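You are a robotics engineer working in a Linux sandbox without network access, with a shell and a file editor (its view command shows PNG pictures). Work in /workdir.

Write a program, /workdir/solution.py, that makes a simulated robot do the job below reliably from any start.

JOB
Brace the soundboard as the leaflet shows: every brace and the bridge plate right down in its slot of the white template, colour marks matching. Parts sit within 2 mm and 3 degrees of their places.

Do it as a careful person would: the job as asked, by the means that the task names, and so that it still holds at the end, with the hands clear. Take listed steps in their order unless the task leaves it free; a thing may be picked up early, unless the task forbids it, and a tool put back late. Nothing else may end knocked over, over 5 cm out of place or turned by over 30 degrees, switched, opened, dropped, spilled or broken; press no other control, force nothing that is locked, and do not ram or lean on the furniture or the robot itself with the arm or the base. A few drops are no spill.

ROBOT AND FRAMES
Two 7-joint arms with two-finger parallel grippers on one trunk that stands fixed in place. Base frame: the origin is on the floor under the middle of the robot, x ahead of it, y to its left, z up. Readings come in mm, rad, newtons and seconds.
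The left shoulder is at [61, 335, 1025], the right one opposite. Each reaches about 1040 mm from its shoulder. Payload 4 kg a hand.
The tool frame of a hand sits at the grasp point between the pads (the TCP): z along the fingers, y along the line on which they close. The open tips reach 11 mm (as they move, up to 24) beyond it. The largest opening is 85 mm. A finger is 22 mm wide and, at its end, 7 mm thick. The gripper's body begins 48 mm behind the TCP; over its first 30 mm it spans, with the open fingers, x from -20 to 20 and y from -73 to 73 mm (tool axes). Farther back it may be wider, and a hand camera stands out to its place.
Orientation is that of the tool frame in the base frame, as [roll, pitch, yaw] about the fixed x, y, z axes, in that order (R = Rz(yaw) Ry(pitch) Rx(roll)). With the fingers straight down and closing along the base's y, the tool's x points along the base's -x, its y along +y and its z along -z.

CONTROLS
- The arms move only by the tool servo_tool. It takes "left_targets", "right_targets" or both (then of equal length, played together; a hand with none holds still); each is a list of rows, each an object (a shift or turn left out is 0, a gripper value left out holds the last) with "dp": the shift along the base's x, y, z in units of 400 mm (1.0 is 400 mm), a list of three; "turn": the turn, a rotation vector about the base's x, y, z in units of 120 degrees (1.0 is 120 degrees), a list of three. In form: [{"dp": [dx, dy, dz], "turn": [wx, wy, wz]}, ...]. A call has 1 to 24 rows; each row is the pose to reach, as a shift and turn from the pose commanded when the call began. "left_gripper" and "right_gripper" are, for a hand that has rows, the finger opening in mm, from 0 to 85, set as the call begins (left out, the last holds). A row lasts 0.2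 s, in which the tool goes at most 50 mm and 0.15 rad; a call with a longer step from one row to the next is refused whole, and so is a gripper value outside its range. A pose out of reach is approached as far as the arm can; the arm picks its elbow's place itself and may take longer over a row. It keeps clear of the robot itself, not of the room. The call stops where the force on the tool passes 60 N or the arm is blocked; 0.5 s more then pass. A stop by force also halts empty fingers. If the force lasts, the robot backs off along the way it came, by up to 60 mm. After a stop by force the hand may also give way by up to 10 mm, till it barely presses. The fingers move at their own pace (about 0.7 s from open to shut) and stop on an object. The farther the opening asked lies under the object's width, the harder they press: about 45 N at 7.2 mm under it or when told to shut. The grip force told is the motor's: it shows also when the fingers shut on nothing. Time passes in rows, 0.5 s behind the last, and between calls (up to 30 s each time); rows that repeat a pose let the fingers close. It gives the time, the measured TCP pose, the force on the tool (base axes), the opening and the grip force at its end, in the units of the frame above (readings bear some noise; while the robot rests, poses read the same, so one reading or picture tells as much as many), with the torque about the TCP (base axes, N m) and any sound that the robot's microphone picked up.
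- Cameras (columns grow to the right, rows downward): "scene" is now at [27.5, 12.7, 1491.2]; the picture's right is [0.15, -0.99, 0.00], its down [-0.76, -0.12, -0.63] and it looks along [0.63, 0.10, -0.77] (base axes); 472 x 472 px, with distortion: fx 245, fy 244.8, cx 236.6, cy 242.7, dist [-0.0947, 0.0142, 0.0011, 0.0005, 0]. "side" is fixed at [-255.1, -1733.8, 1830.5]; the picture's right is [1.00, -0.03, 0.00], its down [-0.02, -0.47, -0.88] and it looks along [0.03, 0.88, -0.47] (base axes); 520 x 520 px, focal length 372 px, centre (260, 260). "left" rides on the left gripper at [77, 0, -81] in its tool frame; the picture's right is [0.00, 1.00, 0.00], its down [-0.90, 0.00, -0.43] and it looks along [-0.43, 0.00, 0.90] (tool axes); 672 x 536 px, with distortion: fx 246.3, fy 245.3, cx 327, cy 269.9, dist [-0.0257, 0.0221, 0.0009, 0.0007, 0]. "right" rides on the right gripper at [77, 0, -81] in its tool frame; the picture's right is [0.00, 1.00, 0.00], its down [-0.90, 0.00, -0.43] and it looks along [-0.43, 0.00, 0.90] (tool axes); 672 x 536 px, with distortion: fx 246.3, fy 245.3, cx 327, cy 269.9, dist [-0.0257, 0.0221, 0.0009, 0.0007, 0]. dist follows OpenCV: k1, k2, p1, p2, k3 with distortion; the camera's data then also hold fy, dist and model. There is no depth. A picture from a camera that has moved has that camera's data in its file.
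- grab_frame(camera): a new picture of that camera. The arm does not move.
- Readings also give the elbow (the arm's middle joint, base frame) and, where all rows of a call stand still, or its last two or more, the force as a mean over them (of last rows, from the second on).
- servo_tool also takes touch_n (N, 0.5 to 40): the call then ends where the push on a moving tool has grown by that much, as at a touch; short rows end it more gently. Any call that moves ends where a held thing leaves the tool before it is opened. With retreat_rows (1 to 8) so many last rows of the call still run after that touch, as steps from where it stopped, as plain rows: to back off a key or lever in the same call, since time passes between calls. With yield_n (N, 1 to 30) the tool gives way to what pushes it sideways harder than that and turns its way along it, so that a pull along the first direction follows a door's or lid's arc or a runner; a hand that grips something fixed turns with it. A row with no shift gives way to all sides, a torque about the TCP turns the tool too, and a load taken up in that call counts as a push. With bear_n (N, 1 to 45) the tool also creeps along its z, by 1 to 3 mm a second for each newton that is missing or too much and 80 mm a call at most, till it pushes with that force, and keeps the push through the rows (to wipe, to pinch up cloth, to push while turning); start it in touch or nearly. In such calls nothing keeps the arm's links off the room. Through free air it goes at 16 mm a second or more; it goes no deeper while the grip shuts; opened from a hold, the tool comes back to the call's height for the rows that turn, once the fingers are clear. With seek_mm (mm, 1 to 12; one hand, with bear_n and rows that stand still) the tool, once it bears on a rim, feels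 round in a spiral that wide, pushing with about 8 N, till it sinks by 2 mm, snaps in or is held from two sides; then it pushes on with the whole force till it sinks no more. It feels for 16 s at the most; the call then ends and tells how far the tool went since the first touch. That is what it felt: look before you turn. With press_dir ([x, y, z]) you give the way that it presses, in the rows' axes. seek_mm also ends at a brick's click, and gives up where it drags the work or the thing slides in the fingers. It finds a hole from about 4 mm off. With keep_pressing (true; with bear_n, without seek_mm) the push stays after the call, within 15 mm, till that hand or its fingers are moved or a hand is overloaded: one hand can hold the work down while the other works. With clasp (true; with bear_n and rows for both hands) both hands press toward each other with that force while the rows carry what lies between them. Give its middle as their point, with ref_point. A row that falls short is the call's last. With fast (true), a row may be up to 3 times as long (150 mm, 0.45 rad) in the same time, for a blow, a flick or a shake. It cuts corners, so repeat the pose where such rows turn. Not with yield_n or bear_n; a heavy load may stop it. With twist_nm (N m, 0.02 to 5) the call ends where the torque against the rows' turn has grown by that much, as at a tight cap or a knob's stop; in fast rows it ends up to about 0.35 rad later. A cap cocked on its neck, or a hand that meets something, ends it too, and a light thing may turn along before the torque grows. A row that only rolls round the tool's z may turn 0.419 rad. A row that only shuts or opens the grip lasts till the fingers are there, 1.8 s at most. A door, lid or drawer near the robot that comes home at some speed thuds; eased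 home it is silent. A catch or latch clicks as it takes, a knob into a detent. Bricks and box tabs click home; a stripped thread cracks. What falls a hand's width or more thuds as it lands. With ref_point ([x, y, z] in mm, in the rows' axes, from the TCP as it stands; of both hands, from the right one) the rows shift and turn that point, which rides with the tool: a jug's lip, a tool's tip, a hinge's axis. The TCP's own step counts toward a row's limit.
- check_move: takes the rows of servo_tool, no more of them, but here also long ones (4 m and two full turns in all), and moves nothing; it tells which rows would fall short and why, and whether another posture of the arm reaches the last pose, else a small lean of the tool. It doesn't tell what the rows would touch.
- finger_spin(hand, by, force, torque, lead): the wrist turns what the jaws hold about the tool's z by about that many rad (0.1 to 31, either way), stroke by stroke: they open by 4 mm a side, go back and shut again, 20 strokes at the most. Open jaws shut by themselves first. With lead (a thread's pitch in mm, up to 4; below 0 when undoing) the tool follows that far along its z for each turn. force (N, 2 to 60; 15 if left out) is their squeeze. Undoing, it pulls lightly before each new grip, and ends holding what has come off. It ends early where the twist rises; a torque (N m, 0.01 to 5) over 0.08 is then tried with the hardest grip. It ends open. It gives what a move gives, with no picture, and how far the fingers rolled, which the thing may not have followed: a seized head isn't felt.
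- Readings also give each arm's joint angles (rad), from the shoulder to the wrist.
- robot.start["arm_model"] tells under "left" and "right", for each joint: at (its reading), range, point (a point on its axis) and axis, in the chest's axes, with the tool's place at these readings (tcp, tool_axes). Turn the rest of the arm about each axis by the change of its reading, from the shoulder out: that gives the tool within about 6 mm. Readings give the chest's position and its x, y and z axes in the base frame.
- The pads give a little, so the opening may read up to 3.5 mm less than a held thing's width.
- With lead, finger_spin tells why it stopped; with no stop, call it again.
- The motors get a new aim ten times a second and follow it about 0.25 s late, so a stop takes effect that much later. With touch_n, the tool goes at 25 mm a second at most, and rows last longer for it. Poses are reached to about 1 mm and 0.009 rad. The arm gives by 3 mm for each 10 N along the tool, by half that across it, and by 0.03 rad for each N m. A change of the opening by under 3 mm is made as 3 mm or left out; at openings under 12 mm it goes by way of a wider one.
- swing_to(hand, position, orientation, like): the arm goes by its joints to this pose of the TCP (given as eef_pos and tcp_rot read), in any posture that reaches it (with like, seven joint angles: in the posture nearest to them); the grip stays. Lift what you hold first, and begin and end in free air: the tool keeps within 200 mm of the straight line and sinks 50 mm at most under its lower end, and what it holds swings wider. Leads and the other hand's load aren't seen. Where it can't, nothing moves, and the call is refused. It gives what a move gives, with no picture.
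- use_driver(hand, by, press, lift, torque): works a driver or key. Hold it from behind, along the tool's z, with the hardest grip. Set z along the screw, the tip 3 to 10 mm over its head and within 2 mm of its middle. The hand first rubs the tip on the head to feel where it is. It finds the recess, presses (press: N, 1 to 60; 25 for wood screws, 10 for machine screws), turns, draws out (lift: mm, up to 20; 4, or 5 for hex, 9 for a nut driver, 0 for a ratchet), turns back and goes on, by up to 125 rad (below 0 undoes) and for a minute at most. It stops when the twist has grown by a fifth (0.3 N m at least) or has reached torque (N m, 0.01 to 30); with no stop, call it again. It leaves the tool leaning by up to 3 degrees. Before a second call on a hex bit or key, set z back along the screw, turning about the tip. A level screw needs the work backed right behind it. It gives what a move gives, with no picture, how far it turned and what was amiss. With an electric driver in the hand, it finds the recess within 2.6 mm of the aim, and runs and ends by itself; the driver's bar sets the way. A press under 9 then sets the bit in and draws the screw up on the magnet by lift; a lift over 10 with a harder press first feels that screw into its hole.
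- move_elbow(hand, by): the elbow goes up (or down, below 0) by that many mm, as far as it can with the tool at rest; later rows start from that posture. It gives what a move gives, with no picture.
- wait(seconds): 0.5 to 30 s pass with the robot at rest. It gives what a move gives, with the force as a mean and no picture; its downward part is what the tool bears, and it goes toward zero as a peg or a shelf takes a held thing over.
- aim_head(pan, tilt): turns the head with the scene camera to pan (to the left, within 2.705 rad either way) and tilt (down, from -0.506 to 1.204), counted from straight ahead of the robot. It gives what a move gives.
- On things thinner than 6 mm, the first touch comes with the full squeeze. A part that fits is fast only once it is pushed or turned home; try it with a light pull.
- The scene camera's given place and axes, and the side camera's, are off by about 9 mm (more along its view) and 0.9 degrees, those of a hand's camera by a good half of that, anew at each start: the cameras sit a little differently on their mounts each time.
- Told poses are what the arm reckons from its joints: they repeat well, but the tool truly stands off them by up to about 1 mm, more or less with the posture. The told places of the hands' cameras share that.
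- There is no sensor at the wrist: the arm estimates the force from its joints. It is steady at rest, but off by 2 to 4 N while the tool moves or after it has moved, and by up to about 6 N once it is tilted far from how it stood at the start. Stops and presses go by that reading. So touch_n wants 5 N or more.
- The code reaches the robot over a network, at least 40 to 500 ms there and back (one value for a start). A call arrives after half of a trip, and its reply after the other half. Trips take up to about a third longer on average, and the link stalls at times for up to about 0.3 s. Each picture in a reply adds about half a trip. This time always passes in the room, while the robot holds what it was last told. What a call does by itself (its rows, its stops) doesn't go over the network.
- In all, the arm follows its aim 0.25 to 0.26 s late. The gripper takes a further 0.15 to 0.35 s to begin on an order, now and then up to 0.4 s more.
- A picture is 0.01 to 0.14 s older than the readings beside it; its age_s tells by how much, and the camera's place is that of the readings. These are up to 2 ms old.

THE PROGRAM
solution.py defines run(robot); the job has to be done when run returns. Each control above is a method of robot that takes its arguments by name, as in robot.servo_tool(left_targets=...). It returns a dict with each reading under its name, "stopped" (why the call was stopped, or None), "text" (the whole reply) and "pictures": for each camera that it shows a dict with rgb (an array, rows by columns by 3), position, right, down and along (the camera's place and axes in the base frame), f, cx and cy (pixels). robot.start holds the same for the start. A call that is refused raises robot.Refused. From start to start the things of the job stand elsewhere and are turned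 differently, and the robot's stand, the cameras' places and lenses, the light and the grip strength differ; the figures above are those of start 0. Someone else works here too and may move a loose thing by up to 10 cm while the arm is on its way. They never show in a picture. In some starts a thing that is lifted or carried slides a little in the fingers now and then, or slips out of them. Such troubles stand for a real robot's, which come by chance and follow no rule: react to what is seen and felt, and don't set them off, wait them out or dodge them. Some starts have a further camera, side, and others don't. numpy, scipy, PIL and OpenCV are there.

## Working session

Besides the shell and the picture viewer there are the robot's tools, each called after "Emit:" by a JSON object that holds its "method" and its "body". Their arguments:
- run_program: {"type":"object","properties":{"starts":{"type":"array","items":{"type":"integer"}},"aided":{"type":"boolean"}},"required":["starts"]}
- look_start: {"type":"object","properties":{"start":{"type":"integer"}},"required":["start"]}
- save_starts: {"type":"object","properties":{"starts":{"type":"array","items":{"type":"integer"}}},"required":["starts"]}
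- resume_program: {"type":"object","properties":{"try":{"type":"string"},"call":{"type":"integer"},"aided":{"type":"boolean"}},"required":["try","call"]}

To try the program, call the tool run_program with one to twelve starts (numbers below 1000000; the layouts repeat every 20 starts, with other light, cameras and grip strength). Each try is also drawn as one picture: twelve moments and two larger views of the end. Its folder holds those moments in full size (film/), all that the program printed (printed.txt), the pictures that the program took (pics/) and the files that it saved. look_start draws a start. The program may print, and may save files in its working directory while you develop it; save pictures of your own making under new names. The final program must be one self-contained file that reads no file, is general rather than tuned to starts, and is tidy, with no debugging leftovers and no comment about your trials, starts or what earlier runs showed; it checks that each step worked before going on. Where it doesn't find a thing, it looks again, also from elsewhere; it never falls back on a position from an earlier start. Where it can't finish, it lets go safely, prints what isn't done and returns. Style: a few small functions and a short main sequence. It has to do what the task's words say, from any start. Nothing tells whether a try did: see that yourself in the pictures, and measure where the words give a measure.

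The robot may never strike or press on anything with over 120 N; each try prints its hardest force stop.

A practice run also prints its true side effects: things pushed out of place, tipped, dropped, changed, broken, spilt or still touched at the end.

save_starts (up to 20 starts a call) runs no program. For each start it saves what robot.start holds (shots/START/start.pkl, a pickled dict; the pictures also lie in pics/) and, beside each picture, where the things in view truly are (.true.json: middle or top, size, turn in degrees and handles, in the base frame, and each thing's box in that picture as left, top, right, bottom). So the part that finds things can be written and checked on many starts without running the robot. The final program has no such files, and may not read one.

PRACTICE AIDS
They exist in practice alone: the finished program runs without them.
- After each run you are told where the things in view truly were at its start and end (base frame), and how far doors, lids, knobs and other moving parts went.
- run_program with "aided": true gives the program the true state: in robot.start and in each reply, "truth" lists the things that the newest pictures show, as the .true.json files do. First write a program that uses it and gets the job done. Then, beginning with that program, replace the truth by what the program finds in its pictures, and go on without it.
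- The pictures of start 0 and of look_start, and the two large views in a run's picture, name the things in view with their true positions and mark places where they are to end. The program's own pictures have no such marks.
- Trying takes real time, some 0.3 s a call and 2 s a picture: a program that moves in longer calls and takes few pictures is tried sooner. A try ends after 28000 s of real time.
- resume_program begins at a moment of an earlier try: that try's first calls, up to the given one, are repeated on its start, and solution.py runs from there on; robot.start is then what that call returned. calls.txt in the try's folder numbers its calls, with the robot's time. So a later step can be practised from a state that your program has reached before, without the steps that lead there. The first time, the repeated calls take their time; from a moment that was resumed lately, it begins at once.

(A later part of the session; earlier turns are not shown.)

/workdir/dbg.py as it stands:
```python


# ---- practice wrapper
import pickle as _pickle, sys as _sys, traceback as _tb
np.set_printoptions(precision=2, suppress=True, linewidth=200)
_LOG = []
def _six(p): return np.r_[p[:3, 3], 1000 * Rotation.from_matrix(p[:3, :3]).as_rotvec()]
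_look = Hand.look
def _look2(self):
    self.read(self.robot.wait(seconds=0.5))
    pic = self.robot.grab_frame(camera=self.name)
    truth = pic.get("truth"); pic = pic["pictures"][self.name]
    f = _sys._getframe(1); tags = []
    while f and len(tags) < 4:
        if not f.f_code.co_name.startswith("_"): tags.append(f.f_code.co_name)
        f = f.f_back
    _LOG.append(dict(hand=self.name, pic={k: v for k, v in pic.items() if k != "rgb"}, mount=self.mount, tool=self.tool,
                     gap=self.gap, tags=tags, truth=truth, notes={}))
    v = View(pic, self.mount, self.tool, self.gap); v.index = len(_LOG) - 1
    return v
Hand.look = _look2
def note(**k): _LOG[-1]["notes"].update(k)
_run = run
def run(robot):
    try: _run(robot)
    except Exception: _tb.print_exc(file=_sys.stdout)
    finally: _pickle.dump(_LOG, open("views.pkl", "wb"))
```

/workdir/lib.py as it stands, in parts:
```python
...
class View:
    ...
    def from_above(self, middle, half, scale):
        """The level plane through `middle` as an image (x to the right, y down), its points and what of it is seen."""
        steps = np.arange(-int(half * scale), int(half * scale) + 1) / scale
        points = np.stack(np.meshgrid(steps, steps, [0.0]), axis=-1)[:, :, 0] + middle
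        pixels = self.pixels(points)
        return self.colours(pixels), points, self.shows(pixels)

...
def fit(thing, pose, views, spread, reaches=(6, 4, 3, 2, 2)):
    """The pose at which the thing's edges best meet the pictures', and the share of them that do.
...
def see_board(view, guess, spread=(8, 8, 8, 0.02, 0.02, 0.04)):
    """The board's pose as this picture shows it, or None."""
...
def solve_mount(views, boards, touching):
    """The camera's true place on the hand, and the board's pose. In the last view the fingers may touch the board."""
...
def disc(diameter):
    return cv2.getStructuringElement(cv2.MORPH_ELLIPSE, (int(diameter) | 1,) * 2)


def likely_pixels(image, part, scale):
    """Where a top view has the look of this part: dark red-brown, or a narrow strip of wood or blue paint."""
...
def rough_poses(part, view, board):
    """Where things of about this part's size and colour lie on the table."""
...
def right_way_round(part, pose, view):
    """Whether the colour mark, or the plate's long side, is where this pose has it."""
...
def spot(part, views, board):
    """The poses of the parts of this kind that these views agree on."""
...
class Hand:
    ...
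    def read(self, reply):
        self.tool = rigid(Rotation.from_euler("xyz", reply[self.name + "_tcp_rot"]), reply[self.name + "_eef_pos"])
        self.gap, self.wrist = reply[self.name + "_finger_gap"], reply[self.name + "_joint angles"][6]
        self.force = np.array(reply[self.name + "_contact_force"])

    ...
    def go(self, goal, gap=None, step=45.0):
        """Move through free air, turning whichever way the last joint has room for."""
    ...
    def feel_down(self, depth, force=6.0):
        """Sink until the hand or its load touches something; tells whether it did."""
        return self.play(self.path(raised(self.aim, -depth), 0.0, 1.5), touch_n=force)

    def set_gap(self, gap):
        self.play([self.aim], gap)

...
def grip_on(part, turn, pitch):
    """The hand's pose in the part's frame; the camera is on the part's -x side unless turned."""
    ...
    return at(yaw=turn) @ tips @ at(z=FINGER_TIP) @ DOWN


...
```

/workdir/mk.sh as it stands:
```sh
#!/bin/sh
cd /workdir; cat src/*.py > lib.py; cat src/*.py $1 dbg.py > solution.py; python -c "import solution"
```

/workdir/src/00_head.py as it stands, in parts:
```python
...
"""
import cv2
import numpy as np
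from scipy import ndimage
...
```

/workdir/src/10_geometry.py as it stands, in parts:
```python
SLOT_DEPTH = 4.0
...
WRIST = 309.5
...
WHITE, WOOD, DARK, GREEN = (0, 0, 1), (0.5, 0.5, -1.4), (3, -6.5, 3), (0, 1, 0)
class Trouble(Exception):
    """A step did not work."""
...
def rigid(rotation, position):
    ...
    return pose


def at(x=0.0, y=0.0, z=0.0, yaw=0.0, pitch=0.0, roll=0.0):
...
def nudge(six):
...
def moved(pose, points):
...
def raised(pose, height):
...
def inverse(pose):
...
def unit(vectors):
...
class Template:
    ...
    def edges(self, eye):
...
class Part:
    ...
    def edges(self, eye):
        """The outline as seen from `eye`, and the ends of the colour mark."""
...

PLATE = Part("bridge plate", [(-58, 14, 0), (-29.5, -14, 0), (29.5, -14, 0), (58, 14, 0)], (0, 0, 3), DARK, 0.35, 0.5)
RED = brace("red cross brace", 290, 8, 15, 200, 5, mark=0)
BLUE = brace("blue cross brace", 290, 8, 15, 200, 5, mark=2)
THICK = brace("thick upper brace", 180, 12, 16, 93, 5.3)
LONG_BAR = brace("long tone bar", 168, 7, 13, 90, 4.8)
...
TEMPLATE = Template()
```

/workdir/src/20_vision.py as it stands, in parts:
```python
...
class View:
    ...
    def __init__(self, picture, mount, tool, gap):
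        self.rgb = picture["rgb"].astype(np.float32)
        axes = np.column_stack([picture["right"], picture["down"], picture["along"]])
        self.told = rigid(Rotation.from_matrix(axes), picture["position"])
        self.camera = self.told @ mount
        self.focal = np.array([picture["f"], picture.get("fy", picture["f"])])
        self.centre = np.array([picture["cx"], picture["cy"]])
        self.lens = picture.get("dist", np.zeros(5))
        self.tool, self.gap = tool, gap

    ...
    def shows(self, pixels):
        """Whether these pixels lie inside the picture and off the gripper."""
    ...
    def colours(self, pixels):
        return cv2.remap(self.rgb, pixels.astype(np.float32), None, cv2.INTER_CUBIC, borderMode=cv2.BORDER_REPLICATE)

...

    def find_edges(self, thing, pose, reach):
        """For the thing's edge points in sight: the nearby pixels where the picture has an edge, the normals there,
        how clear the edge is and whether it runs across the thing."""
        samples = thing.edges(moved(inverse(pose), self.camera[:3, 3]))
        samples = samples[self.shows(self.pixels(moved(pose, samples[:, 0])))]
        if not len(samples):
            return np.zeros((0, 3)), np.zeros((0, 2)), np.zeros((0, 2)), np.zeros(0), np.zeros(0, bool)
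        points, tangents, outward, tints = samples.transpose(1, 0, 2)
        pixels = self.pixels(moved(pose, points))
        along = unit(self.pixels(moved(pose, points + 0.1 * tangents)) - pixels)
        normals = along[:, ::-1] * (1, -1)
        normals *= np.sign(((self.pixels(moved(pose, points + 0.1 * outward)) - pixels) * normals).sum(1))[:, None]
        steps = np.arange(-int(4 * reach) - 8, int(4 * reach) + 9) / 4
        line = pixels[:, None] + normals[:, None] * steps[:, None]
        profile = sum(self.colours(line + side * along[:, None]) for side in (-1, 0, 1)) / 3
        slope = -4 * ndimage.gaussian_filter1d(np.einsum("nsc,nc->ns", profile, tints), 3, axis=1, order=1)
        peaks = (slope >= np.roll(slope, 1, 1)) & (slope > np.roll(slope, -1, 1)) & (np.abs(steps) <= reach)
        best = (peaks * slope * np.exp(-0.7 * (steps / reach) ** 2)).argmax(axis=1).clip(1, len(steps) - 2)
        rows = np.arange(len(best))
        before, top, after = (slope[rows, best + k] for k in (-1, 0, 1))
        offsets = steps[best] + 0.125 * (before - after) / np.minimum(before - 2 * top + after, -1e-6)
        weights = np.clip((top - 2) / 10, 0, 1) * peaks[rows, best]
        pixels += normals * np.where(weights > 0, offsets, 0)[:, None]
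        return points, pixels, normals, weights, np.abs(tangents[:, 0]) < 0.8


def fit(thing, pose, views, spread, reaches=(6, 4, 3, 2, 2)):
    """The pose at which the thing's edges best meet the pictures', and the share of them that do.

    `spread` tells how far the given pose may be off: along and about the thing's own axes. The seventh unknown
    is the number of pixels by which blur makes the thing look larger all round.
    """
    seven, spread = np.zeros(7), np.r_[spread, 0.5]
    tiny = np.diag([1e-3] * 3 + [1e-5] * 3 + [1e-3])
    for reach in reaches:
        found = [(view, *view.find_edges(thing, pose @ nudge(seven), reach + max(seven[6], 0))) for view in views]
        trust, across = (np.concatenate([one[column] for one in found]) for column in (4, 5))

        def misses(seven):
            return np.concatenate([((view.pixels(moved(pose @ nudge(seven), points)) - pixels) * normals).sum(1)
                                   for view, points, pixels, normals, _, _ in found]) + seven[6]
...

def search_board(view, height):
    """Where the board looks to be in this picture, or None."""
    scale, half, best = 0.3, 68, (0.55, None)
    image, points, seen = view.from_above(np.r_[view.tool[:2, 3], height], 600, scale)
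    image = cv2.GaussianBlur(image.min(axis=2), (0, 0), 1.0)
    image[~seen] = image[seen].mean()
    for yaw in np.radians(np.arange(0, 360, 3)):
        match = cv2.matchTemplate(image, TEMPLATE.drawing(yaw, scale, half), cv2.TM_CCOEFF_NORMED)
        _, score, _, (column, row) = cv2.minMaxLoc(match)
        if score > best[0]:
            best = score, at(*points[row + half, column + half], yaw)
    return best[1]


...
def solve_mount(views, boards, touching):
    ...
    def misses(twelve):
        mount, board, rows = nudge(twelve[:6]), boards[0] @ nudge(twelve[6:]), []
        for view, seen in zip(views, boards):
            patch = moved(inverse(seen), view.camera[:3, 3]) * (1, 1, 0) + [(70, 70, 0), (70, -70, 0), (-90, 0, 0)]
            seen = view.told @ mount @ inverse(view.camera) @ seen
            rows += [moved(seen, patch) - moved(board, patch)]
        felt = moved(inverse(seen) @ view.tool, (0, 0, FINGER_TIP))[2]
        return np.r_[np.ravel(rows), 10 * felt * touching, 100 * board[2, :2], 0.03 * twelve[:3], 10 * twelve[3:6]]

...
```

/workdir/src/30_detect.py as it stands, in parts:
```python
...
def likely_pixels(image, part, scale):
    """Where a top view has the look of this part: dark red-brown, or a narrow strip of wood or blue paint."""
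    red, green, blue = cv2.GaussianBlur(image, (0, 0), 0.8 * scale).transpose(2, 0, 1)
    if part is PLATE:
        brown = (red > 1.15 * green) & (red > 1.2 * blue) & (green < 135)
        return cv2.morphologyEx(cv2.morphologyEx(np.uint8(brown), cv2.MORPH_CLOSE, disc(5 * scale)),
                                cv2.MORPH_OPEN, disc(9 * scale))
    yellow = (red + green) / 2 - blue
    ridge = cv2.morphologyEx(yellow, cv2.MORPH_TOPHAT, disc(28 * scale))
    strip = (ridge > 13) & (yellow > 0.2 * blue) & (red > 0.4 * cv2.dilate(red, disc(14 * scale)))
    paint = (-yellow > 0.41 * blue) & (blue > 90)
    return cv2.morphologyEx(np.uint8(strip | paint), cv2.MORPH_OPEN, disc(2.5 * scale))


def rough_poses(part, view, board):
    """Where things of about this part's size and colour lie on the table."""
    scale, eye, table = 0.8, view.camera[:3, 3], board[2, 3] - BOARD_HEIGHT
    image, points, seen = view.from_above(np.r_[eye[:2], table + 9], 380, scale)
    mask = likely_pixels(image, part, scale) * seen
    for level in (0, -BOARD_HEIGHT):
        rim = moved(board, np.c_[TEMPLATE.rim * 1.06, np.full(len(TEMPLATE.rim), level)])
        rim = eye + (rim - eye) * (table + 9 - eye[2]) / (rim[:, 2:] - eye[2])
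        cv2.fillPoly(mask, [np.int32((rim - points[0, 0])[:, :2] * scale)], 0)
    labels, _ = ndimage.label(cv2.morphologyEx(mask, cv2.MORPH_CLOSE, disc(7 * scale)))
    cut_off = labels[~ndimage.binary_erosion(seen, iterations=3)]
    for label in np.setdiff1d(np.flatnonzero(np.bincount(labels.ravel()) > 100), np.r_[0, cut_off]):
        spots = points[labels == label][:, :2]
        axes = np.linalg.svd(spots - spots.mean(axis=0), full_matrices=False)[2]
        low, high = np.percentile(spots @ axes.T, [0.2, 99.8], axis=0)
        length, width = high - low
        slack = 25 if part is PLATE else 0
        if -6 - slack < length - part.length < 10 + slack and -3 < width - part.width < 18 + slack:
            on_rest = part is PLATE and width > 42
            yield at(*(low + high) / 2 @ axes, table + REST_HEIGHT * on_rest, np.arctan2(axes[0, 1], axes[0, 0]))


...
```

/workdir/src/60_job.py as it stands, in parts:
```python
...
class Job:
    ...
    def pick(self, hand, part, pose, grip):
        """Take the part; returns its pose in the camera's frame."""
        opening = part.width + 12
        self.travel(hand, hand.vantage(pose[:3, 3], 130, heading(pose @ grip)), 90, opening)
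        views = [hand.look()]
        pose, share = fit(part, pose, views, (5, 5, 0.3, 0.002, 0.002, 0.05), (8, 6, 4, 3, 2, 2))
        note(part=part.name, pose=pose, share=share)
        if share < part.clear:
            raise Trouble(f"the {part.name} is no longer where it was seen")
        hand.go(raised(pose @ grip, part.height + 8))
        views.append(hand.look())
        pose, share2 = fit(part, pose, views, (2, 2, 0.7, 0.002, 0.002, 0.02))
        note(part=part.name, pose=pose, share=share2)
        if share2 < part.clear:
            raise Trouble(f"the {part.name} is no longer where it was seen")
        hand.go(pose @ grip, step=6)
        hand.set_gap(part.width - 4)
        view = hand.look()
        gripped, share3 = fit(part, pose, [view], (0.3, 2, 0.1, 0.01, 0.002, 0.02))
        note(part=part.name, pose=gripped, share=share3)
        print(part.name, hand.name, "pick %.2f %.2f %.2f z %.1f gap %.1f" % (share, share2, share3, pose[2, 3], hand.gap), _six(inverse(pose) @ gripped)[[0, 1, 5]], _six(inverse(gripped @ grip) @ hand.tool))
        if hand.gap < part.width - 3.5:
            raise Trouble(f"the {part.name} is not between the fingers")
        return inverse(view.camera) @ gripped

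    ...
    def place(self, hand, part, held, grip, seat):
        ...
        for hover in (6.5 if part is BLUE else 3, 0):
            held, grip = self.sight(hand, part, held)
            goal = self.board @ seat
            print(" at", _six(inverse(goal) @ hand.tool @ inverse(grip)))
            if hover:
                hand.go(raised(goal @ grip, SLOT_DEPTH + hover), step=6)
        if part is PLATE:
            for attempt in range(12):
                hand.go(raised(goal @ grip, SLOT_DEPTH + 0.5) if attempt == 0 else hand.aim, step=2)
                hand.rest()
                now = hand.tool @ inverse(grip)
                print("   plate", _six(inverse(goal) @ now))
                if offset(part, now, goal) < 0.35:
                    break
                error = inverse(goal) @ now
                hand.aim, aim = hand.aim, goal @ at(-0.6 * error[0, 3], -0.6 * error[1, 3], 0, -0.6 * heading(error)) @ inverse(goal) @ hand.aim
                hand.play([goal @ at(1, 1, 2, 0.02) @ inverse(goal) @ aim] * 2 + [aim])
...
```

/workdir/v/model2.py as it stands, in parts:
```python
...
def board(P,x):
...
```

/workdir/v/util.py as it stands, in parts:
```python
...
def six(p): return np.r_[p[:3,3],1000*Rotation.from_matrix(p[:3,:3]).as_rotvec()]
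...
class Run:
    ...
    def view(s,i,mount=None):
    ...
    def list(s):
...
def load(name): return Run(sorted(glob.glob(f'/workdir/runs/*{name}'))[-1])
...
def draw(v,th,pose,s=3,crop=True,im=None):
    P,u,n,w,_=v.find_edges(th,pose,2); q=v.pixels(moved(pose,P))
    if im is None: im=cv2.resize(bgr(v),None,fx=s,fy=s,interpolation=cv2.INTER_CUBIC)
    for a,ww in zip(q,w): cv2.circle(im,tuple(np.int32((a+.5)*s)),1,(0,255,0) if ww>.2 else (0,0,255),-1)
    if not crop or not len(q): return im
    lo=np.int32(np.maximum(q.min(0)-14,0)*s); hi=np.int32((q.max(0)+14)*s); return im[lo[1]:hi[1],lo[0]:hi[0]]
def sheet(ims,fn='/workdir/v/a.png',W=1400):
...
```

View /workdir/v/a.png

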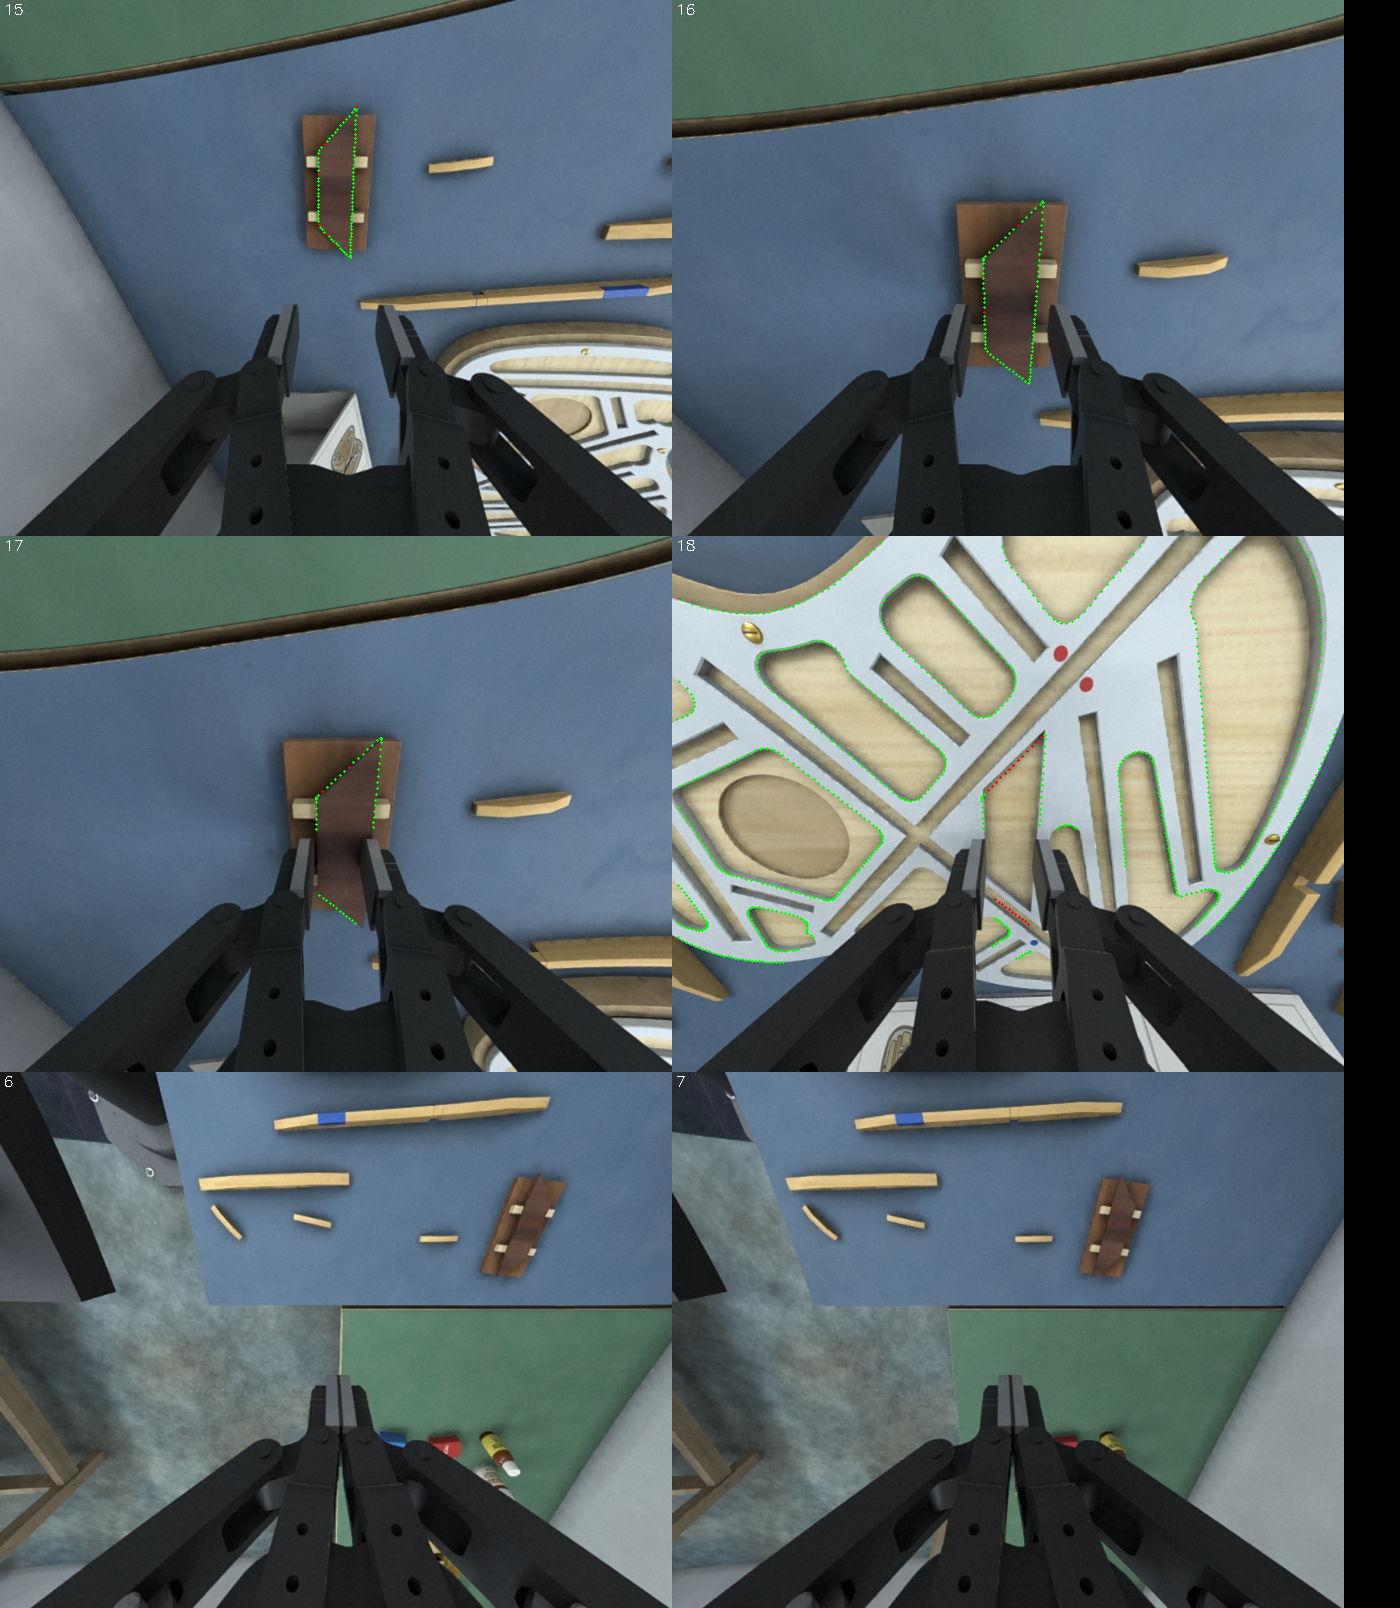

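```bash
cd /workdir && cat > v/t14.py <<'E'
from util import *
r=load('009_start27')
N=rigid(Rotation.from_matrix(np.column_stack([(0,1,0),(-.9012,0,-.4334),(-.4334,0,.9012)])),(77,0,-81))
for i in (15,16,17):
    e=r.log[i]; v=r.view(i); g=grip_on(PLATE,0,0); print(e['tool'][:3,3],(v.told@inverse(N))[:3,3],e['notes']['pose'][:3,3],1000*e['tool'][2,:2],np.linalg.norm(moved(e['tool'],(0,0,-WRIST))-(61,-335,1025)))
B=at(552,-17.3,767,-np.pi/2); ims=[]
for i in (6,7):
    v=r.view(i); R=list(rough_poses(BLUE,v,B)); print(R)
    im,P,seen=v.from_above(np.r_[v.camera[:2,3],749],380,.8); m=likely_pixels(im,BLUE,.8)*seen; o=im[...,::-1]*.6; o[~seen]*=.3; o[m>0]=(0,255,255); ims.append(o[150:450])
sheet(ims)
E
python v/t14.py
```

```text
[ 764.4 -318.4  886.9] [ 764.31 -319.74  886.96] [ 770.64 -369.23  757.31] [ -7.   -99.43] 693.9380851347128
[ 771.  -368.6  792.3] [ 770.95 -369.92  792.67] [ 770.42 -368.66  757.74] [ 4.   -1.59] 714.5295327778537
[ 771.9 -367.8  785.3] [ 772.12 -369.1   785.4 ] [ 768.58 -368.63  757.74] [ 3.   -5.59] 713.4281171015349
[array([[   1.  ,   -0.04,    0.  ,  611.51],
       [   0.04,    1.  ,    0.  , -254.92],
       [   0.  ,    0.  ,    1.  ,  740.  ],
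       [   0.  ,    0.  ,    0.  ,    1.  ]])]
[array([[   1.  ,   -0.04,    0.  ,  612.6 ],
       [   0.04,    1.  ,    0.  , -254.9 ],
       [   0.  ,    0.  ,    1.  ,  740.  ],
       [   0.  ,    0.  ,    0.  ,    1.  ]])]
```

View /workdir/v/a.png

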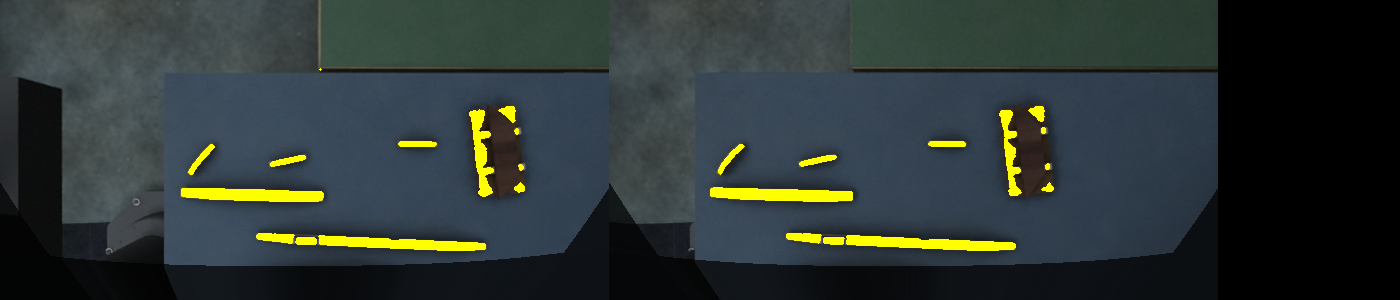

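```bash
cd /workdir && cat > v/t15.py <<'E'
from util import *
r=load('009_start27'); B=at(552,-17.3,767,-np.pi/2)
for mode in (0,1):
  for I,extra in (((1,2,3,4,5),(6,7,16,18)),((8,9,10,11,12),(13,14))):
    def mk(i,m):
        v=r.view(i,m)
        if mode: v.told=rigid(Rotation.from_matrix(v.told[:3,:3]),v.tool[:3,3])@at(0,-34.3,-106.4); v.camera=v.told@m
        return v
    V=[mk(i,r.log[I[-1]+1]['mount']) for i in I]; S=[see_board(v,B) for v in V]; m,b=solve_mount(V,S,True); print(mode,six(m),six(b))
    for i in I+extra:
        p,sh=fit(TEMPLATE,b,[mk(i,m)],(8,8,8,.02,.02,.04)); print('  ',i,round(sh,2),six(inverse(b)@p))
V=[r.view(6),r.view(7)]; g=at(612,-254.5,740,.04); p,sh=fit(BLUE,g,V,(5,5,1,.002,.002,.05)); print(six(p),sh,right_way_round(BLUE,g,V[0]),right_way_round(BLUE,g,V[1]))
sheet([draw(v,BLUE,p) for v in V])
E
python v/t15.py
```

```text
0 [-4.27  0.49  0.16  4.23 -6.17 -6.82] [  551.92   -18.68   768.02     5.42     1.47 -1569.71]
   1 1.0 [ 0.28  0.23 -0.5  -0.16 -2.38 -0.41]
   2 1.0 [ 0.07 -0.12 -0.53  0.44 -2.26 -0.17]
   3 1.0 [-0.04 -0.16  0.2   1.12 -0.88  0.78]
   4 1.0 [-0.44  0.1   0.26  0.29 -0.4  -0.37]
   5 0.93 [ 0.11 -0.01  0.27 -0.39 -3.67  0.15]
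   6 0.0 [-0.  0.  0.  0.  0.  0.]
   7 0.0 [-0.  0.  0.  0.  0.  0.]
   16 0.0 [ 0.31  0.06  0.77 -0.11  1.51  0.13]
   18 0.98 [-0.63  0.42  0.32  0.37 -3.7   0.05]
0 [-1.49 -1.93  2.69 -0.69 -3.02 -2.08] [  552.44   -18.22   767.37     3.       1.84 -1571.05]
   8 1.0 [-0.03  0.09  0.24  0.56 -1.63  0.17]
   9 1.0 [-0.12  0.07  0.4   0.62 -1.65  0.28]
   10 1.0 [ 0.02 -0.15  0.16  2.42 -1.08  0.71]
   11 1.0 [-0.04  0.25 -0.41 -0.01 -1.77 -1.08]
   12 0.94 [ 0.09 -0.04 -0.2  -0.91 -1.71 -0.08]
   13 0.0 [ 0.  0.  0.  0.  0. -0.]
   14 0.0 [ 0.  0.  0.  0.  0. -0.]
1 [-4.56  0.41 -0.15  4.17 -5.8  -6.53] [  552.     -17.5    768.11     5.2      1.15 -1569.8 ]
   1 1.0 [ 0.26  0.23 -0.44  0.09 -1.72 -0.41]
   2 1.0 [ 0.11 -0.12 -0.39 -0.01 -1.74 -0.15]
   3 1.0 [-0.07 -0.17  0.24  0.88 -0.97  0.78]
   4 1.0 [-0.41  0.04  0.23  0.6  -0.3  -0.37]
   5 0.93 [ 0.08  0.05  0.18 -0.02 -3.37  0.14]
   6 0.0 [ 0.  0.  0.  0. -0. -0.]
   7 0.0 [ 0.  0.  0.  0. -0. -0.]
   16 0.0 [ 0.31  0.05  0.58 -0.09  1.44  0.12]
   18 0.98 [-0.34  0.51  0.17  0.36 -2.91  0.05]
1 [-1.36 -2.59  3.34 -1.23 -3.35 -1.81] [  551.56   -18.32   767.09     2.59     1.62 -1571.44]
   8 1.0 [-0.01  0.16  0.36  1.23 -1.07  0.17]
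   9 1.0 [-0.22  0.02  0.23  0.62 -1.74  0.28]
   10 1.0 [ 0.1  -0.16  0.04  1.97 -0.64  0.71]
   11 1.0 [ 0.03  0.18 -0.32 -0.01 -0.76 -1.07]
   12 0.94 [ 0.03  0.02  0.07 -0.59 -0.77 -0.08]
   13 0.0 [-0. -0.  0. -0. -0.  0.]
   14 0.0 [-0. -0.  0. -0. -0.  0.]
[ 612.43 -254.47  740.42   -0.4     0.17   44.49] 0.9081632653061225 True True
```

View /workdir/v/a.png

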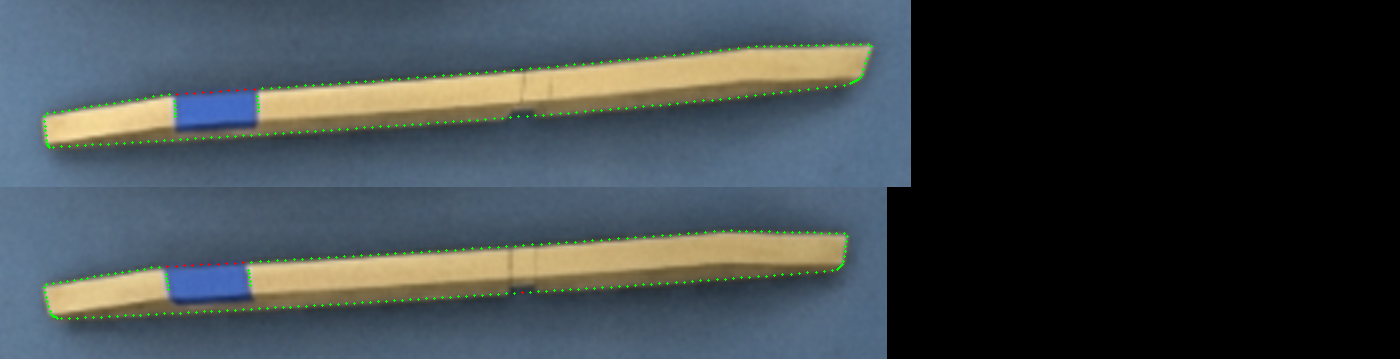

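```bash
cd /workdir && cat > v/t15.py <<'E'
from util import *
r=load('009_start27'); V=[r.view(6),r.view(7)]
for z in (767,768,769):
    B=at(551.9,-18.7,z,-1.5697); print(z,[len(list(rough_poses(BLUE,v,B))) for v in V],len(spot(BLUE,V,B)))
    v=V[0]; im,P,seen=v.from_above(np.r_[v.camera[:2,3],z-18],380,.8); m=likely_pixels(im,BLUE,.8)*seen
    print(ndimage.label(cv2.morphologyEx(m, cv2.MORPH_CLOSE, disc(7*.8)))[1],disc(7*.8).shape)
E
python v/t15.py
```

```text
767 [1, 1] 1
13 (5, 5)
768 [0, 0] 0
13 (5, 5)
769 [0, 0] 0
15 (5, 5)
```

```bash
cd /workdir && python - <<'E'
s=open('src/30_detect.py').read()
s=s.replace('''    labels, _ = ndimage.label(cv2.morphologyEx(mask, cv2.MORPH_CLOSE, disc(7 * scale)))
''','''    labels = ndimage.label(cv2.dilate(mask, disc(7 * scale)), np.ones((3, 3)))[0] * mask
''')
s=s.replace('''    paint = (-yellow > 0.41 * blue) & (blue > 90)
''','''    paint = ndimage.binary_dilation((-yellow > 0.41 * blue) & (blue > 90), iterations=2)
''')
open('src/30_detect.py','w').write(s)
s=open('src/20_vision.py').read()
s=s.replace('''rigid(Rotation.from_matrix(axes), picture["position"])''','''rigid(Rotation.from_matrix(axes), tool[:3, 3]) @ at(0, -34.3, -106.4)''')
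s=s.replace("100 * board[2, :2]","150 * board[2, :2]")
open('src/20_vision.py','w').write(s)
s=open('src/10_geometry.py').read()
s=s.replace("DARK, 0.35, 0.5)","DARK, 0.35, -1.0)")
open('src/10_geometry.py','w').write(s)
s=open('src/60_job.py').read()
s=s.replace('''        hand.go(pose @ grip, step=6)
        hand.set_gap(part.width - 4)
''','''        if part is PLATE:
            hand.set_gap(0)
            if not hand.feel_down(20):
                raise Trouble(f"the {part.name} was not felt")
            sunk = (hand.tool - pose @ grip)[2, 3] + part.bite - part.height
            print("felt", sunk)
            hand.go(raised(pose @ grip, part.height + 8))
            hand.set_gap(opening)
            pose, share2 = fit(part, raised(pose, sunk), views, (2, 2, 0.05, 0.002, 0.002, 0.02))
        hand.go(pose @ grip, step=6)
        hand.set_gap(part.width - (2 if part is PLATE else 4))
''')
s=s.replace("hand.go(raised(goal @ grip, SLOT_DEPTH + 0.5) if attempt == 0","hand.go(raised(goal @ grip, SLOT_DEPTH + 1.0) if attempt == 0")
open('src/60_job.py','w').write(s)
E
./mk.sh
```

```text
(no output)
```

Emit:
{"method": "run_program", "body": {"starts": [27]}}

```text
start 27: the program ran to its end; ended at 195 s after 116 calls; force stops 0; side effects: br cross low is still touched; picture: runs/010_start27/film.png
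truly, at the start (base frame, mm): red-marked cross brace middle [569.0, 243.0, 747.0], turned 4.0 degrees; blue-marked cross brace middle [612.0, -254.0, 747.0], turned 3.0 degrees; thick upper brace middle [462.0, -313.0, 748.0], turned 2.0 degrees; long tone bar middle [511.0, 390.0, 747.0], turned 168.0 degrees; short tone bar middle [515.0, 330.0, 747.0], turned 161.0 degrees; short brace middle [623.0, 289.0, 745.0], turned 24.0 degrees; short brace middle [738.0, 350.0, 745.0], turned 15.0 degrees; short brace middle [674.0, 342.0, 745.0], turned -78.0 degrees; short brace middle [507.0, -356.0, 745.0], turned -12.0 degrees; short brace middle [398.0, -358.0, 745.0], turned -51.0 degrees; short brace middle [671.0, -377.0, 745.0], turned 1.0 degrees; rosewood bridge plate middle [770.0, -368.0, 759.0], turned -7.0 degrees; spruce soundboard middle [552.0, -9.0, 754.0], turned -90.0 degrees; wing nut middle [557.0, 622.0, 759.0], turned -48.0 degrees; wing nut middle [602.0, 622.0, 759.0], turned -48.0 degrees; brass locating pin middle [650.0, 652.0, 766.0], turned -90.0 degrees
truly, at the end (base frame, mm): red-marked cross brace middle [531.0, 4.0, 791.0], turned -43.0 degrees; blue-marked cross brace middle [612.0, -254.0, 747.0], turned 3.0 degrees; thick upper brace middle [462.0, -313.0, 748.0], turned 2.0 degrees; long tone bar middle [511.0, 390.0, 747.0], turned 168.0 degrees; short tone bar middle [515.0, 330.0, 747.0], turned 161.0 degrees; short brace middle [674.0, 342.0, 745.0], turned -78.0 degrees; short brace middle [507.0, -356.0, 745.0], turned -12.0 degrees; short brace middle [398.0, -358.0, 745.0], turned -51.0 degrees; short brace middle [671.0, -377.0, 745.0], turned 1.0 degrees; rosewood bridge plate middle [552.0, 36.0, 764.0], turned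 -90.0 degrees; spruce soundboard middle [552.0, -9.0, 754.0], turned -90.0 degrees; leaflet middle [849.0, 106.0, 873.0], turned -85.0 degrees; bridge plate rest middle [770.0, -368.0, 748.0], turned -97.0 degrees
[('r', 'bridge '), ('r', 'blue cr'), ('r', 'thick u'), ('r', 'short b'), ('r', 'short b'), ('r', 'short b'), ('l', 'red cro'), ('l', 'long to'), ('l', 'short t'), ('l', 'short b'), ('l', 'short b'), ('l', 'short b')]
felt 0.12057010325679585
bridge plate right pick 0.70 0.68 0.87 z 758.0 gap 28.1 [ 0.03  0.77 -0.39] [0.09 0.02 0.2  1.53 1.19 0.73]
  held 0.95 [ 0.26  0.07 -1.22] at [-1.08 -1.32 18.45  0.45  0.12 -4.9 ]
  held 1.00 [-1.17 -0.   -1.85] at [-1.47 -0.58  7.46  1.68 -0.07 -6.92]
   plate [-0.08 -0.39  4.96  1.68 -0.07 -6.92]
   plate [-0.48 -0.15  5.26  3.7  -0.05 -0.74]
   plate [-0.04 -0.35  4.76  3.73 -2.02  6.27]
   plate [-0.13 -0.05  4.76  3.7  -2.05 -1.73]
  released 0.82 [ 0.7   0.21  0.01 -0.45  0.09 -5.14]
red cross brace left pick 0.69 0.62 0.50 z 740.0 gap 8.0 [-0.09 -1.06 -3.21] [-0.78 -0.08  0.65  2.39  1.36  0.93]
Traceback (most recent call last):
  File "solution.py", line 742, in run
    try: _run(robot)
         ~~~~^^^^^^^
  File "solution.py", line 715, in run
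    job.fit_part(part)
    ~~~~~~~~~~~~^^^^^^
  File "solution.py", line 706, in fit_part
    self.place(hand, part, held, grip, seat)
    ~~~~~~~~~~^^^^^^^^^^^^^^^^^^^^^^^^^^^^^^
  File "solution.py", line 659, in place
    held, grip = self.sight(hand, part, held)
                 ~~~~~~~~~~^^^^^^^^^^^^^^^^^^
  File "solution.py", line 650, in sight
    raise Trouble(f"the {part.name} or the board is not to be seen")
<run_path>.Trouble: the red cross brace or the board is not to be seen
```

```bash
cd /workdir && python v/show.py 010_start27 c -9 -8 -7 -6 -5 -4 -3 -2 -1
```

```text
(no output)
```

View /workdir/v/a.png

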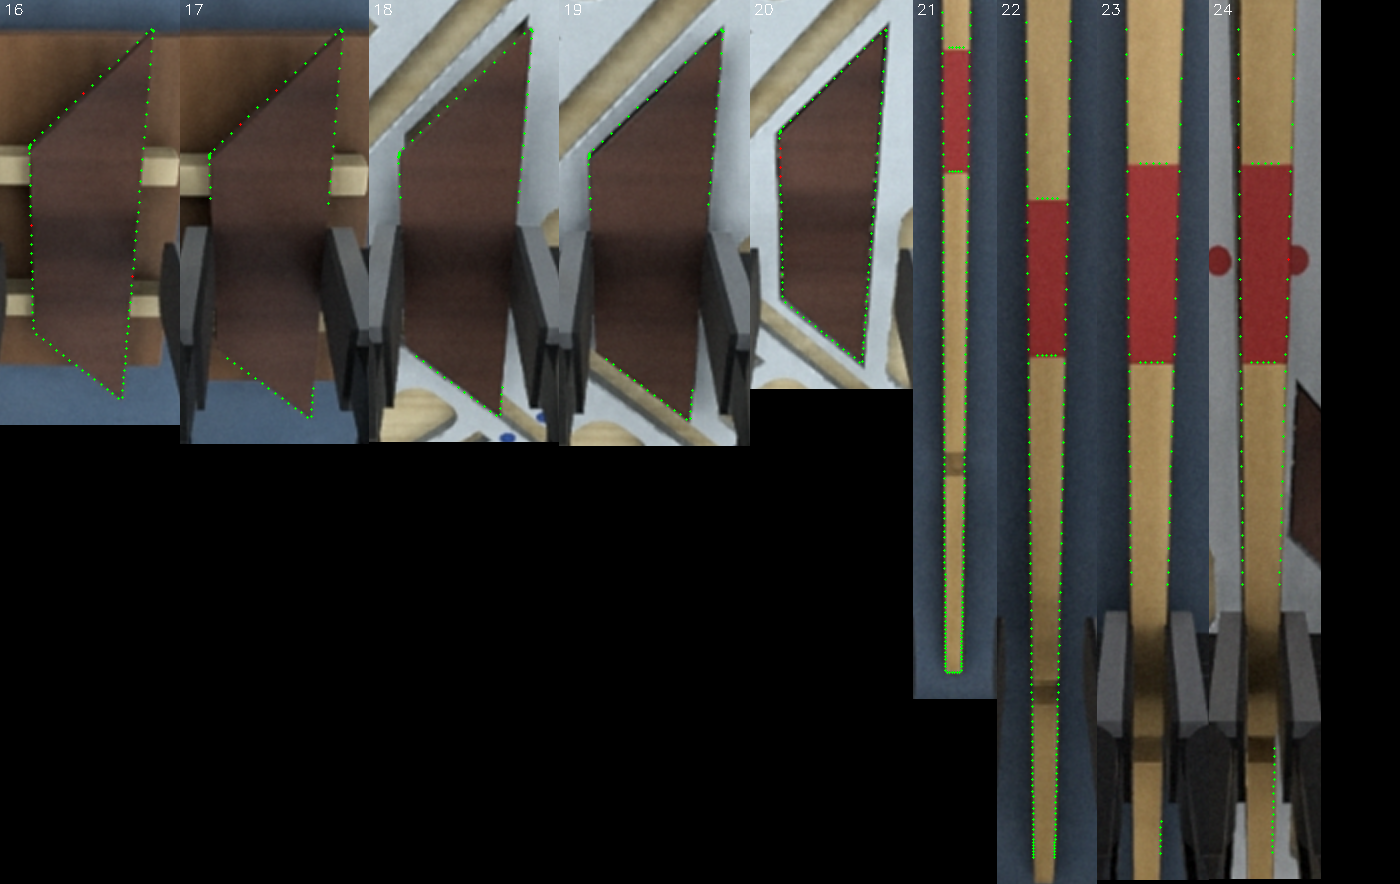

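```bash
cd /workdir && python - <<'E'
s=open('src/20_vision.py').read()
a=s.index("    def find_edges"); b=s.index("def search_board")
s=s[:a]+'''    def find_edges(self, thing, pose, reach):
        """Match the thing's edge points in sight with the picture's edges, up to `reach` pixels away."""
        samples = thing.edges(moved(inverse(pose), self.camera[:3, 3]))
        points, tangents, outward, tints = samples[self.shows(self.pixels(moved(pose, samples[:, 0])))].transpose(1, 0, 2)
        pixels = self.pixels(moved(pose, points))
        along = unit(self.pixels(moved(pose, points + 0.1 * tangents)) - pixels)
        normals = along[:, ::-1] * (1, -1)
        normals *= np.sign(((self.pixels(moved(pose, points + 0.1 * outward)) - pixels) * normals).sum(1))[:, None]
        steps = np.arange(-int(4 * reach) - 8, int(4 * reach) + 9) / 4
        line = pixels[:, None] + normals[:, None] * steps[:, None]
        profile = sum(self.colours(line + side * along[:, None]) for side in (-1, 0, 1)) / 3
        slope = -4 * ndimage.gaussian_filter1d(np.einsum("nsc,nc->ns", profile, tints), 3, axis=1, order=1)
        peaks = (slope >= np.roll(slope, 1, 1)) & (slope > np.roll(slope, -1, 1)) & (np.abs(steps) <= reach)
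        best = (peaks * slope * np.exp(-0.7 * (steps / reach) ** 2)).argmax(axis=1).clip(1, len(steps) - 2)
        rows = np.arange(len(best))
        before, top, after = (slope[rows, best + k] for k in (-1, 0, 1))
        offsets = steps[best] + 0.125 * (before - after) / np.minimum(before - 2 * top + after, -1e-6)
        trust = np.clip((top - 2) / 10, 0, 1) * peaks[rows, best]
        return Edges(self, points, pixels + normals * np.where(trust > 0, offsets, 0)[:, None], normals, trust,
                     np.abs(tangents[:, 0]) < 0.8, (tints != GREEN).any(axis=1))


Edges = namedtuple("Edges", "view points pixels normals trust across outline")


def fit(thing, pose, views, spread, reaches=(6, 4, 3, 2, 2)):
    """The pose at which the thing's edges best meet the pictures', and the share of them that do.

    `spread` tells how far the given pose may be off: along and about the thing's own axes. The seventh unknown
    is the number of pixels by which blur makes the outline look larger. The share is the lesser of those for the
    edges along and across the thing.
    """
    def misses(seven):
        return np.concatenate([((one.view.pixels(moved(pose @ nudge(seven), one.points)) - one.pixels) * one.normals).sum(1)
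                               + seven[6] * one.outline for one in found])

    seven, spread = np.zeros(7), np.r_[spread, 0.5]
    tiny = np.diag([1e-3] * 3 + [1e-5] * 3 + [1e-3])
    for reach in reaches:
        found = [view.find_edges(thing, pose @ nudge(seven), reach + max(seven[6], 0)) for view in views]
        trust = np.concatenate([one.trust for one in found])
        for _ in range(4):
            miss = misses(seven)
            slopes = np.column_stack([(misses(seven + step) - miss) / step.sum() for step in tiny])
            weights = trust / (1 + (miss / (0.25 * reach)) ** 2) / (0.35 * reach) ** 2
            stiffness = slopes.T @ (slopes * weights[:, None]) + np.diag(spread ** -2)
            seven = seven - np.linalg.solve(stiffness, slopes.T @ (weights * miss) + seven / spread ** 2)
    met, across = (np.abs(misses(seven)) < 1) & (trust > 0.15), np.concatenate([one.across for one in found])
    return pose @ nudge(seven), min(met[group].sum() / max(group.sum(), 5) for group in (across, ~across))


'''+s[b:]
s=s.replace('''        return cv2.remap(self.rgb, pixels.astype(np.float32), None, cv2.INTER_CUBIC, borderMode=cv2.BORDER_REPLICATE)''','''        if not pixels.size:
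            return np.zeros(pixels.shape[:2] + (3,))
        return cv2.remap(self.rgb, pixels.astype(np.float32), None, cv2.INTER_CUBIC, borderMode=cv2.BORDER_REPLICATE)''')
open('src/20_vision.py','w').write(s)
s=open('src/00_head.py').read()
s=s.replace("import cv2\n","from collections import namedtuple\n\nimport cv2\n")
open('src/00_head.py','w').write(s)
s=open('v/util.py').read()
s=s.replace("P,u,n,w,_=v.find_edges(th,pose,2)","E=v.find_edges(th,pose,2); P,w=E.points,E.trust")
open('v/util.py','w').write(s)
E
./mk.sh
```

```text
(no output)
```

Emit:
{"method": "run_program", "body": {"starts": [27]}}

```text
start 27: the program ran to its end; ended at 98 s after 56 calls; force stops 0; side effects: none; picture: runs/011_start27/film.png
truly, at the start (base frame, mm): red-marked cross brace middle [569.0, 243.0, 747.0], turned 4.0 degrees; blue-marked cross brace middle [612.0, -254.0, 747.0], turned 3.0 degrees; thick upper brace middle [462.0, -313.0, 748.0], turned 2.0 degrees; long tone bar middle [511.0, 390.0, 747.0], turned 168.0 degrees; short tone bar middle [515.0, 330.0, 747.0], turned 161.0 degrees; short brace middle [623.0, 289.0, 745.0], turned 24.0 degrees; short brace middle [738.0, 350.0, 745.0], turned 15.0 degrees; short brace middle [674.0, 342.0, 745.0], turned -78.0 degrees; short brace middle [507.0, -356.0, 745.0], turned -12.0 degrees; short brace middle [398.0, -358.0, 745.0], turned -51.0 degrees; short brace middle [671.0, -377.0, 745.0], turned 1.0 degrees; rosewood bridge plate middle [770.0, -368.0, 759.0], turned -7.0 degrees; spruce soundboard middle [552.0, -9.0, 754.0], turned -90.0 degrees; wing nut middle [557.0, 622.0, 759.0], turned -48.0 degrees; wing nut middle [602.0, 622.0, 759.0], turned -48.0 degrees; brass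 locating pin middle [650.0, 652.0, 766.0], turned -90.0 degrees
truly, at the end (base frame, mm): red-marked cross brace middle [569.0, 243.0, 747.0], turned 4.0 degrees; blue-marked cross brace middle [612.0, -254.0, 747.0], turned 3.0 degrees; thick upper brace middle [462.0, -313.0, 748.0], turned 2.0 degrees; long tone bar middle [511.0, 390.0, 747.0], turned 168.0 degrees; short tone bar middle [515.0, 330.0, 747.0], turned 161.0 degrees; short brace middle [623.0, 289.0, 745.0], turned 24.0 degrees; short brace middle [738.0, 350.0, 745.0], turned 15.0 degrees; short brace middle [674.0, 342.0, 745.0], turned -78.0 degrees; short brace middle [507.0, -356.0, 745.0], turned -12.0 degrees; short brace middle [398.0, -358.0, 745.0], turned -51.0 degrees; short brace middle [671.0, -377.0, 745.0], turned 1.0 degrees; rosewood bridge plate middle [770.0, -368.0, 759.0], turned -7.0 degrees; wing nut middle [602.0, 622.0, 759.0], turned -48.0 degrees; wing nut middle [557.0, 622.0, 759.0], turned -48.0 degrees; wing nut middle [602.0, 680.0, 759.0], turned -70.0 degrees; wing nut middle [557.0, 680.0, 759.0], turned -70.0 degrees
[('r', 'bridge '), ('r', 'thick u'), ('r', 'long to'), ('r', 'short b'), ('r', 'short b'), ('r', 'short b'), ('l', 'bridge '), ('l', 'red cro'), ('l', 'long to'), ('l', 'short t'), ('l', 'short b'), ('l', 'short b'), ('l', 'short b')]
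Traceback (most recent call last):
  File "solution.py", line 745, in run
    try: _run(robot)
         ~~~~^^^^^^^
  File "solution.py", line 718, in run
    job.fit_part(part)
    ~~~~~~~~~~~~^^^^^^
  File "solution.py", line 706, in fit_part
    grip, seat = plan_grip(hand, part, pose, JOB[index][1], self.board)
                 ~~~~~~~~~^^^^^^^^^^^^^^^^^^^^^^^^^^^^^^^^^^^^^^^^^^^^^
  File "solution.py", line 572, in plan_grip
    raise Trouble(f"the {part.name} is out of reach")
<run_path>.Trouble: the bridge plate is out of reach
```

```bash
cd /workdir && cat > v/t16.py <<'E'
from util import *
r=load('011_start27'); B=at(552,-17.5,768,-np.pi/2); ims=[]
for I in ((6,7),(13,14)):
    V=[r.view(i) for i in I]
    for part in (PLATE,BLUE,LONG_BAR,THICK):
        for v in V:
            for g in rough_poses(part,v,B):
                for f in (0,np.pi):
                    if right_way_round(part,g@at(yaw=f),v):
                        p,sh=fit(part,g@at(yaw=f),V,(5,5,1,.002,.002,.05)); print(I,part.name,p[:3,3],round(sh,2)); break
    for v in V:
        im,P,seen=v.from_above(np.r_[v.camera[:2,3],750],380,.8); o=im[...,::-1]*.7; o[~seen]*=.3; o[likely_pixels(im,PLATE,.8)*seen>0]=(255,0,255); o[likely_pixels(im,BLUE,.8)*seen>0]=(0,255,255); ims.append(o[60:550])
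sheet(ims)
E
python v/t16.py
```

```text
(6, 7) bridge plate [ 770.57 -368.61  757.93] 0.86
(6, 7) bridge plate [ 770.57 -368.61  757.93] 0.86
(6, 7) blue cross brace [ 612.65 -253.57  740.76] 0.92
(6, 7) long tone bar [ 464.96 -312.93  742.59] 0.56
(6, 7) long tone bar [ 464.96 -312.93  742.59] 0.56
(6, 7) thick upper brace [ 461.86 -312.99  740.27] 0.98
(6, 7) thick upper brace [ 461.87 -312.99  740.28] 0.98
(13, 14) bridge plate [950.62 525.31 741.  ] 0.36
(13, 14) long tone bar [511.67 389.64 740.2 ] 0.83
(13, 14) long tone bar [511.68 389.64 740.21] 0.83
```

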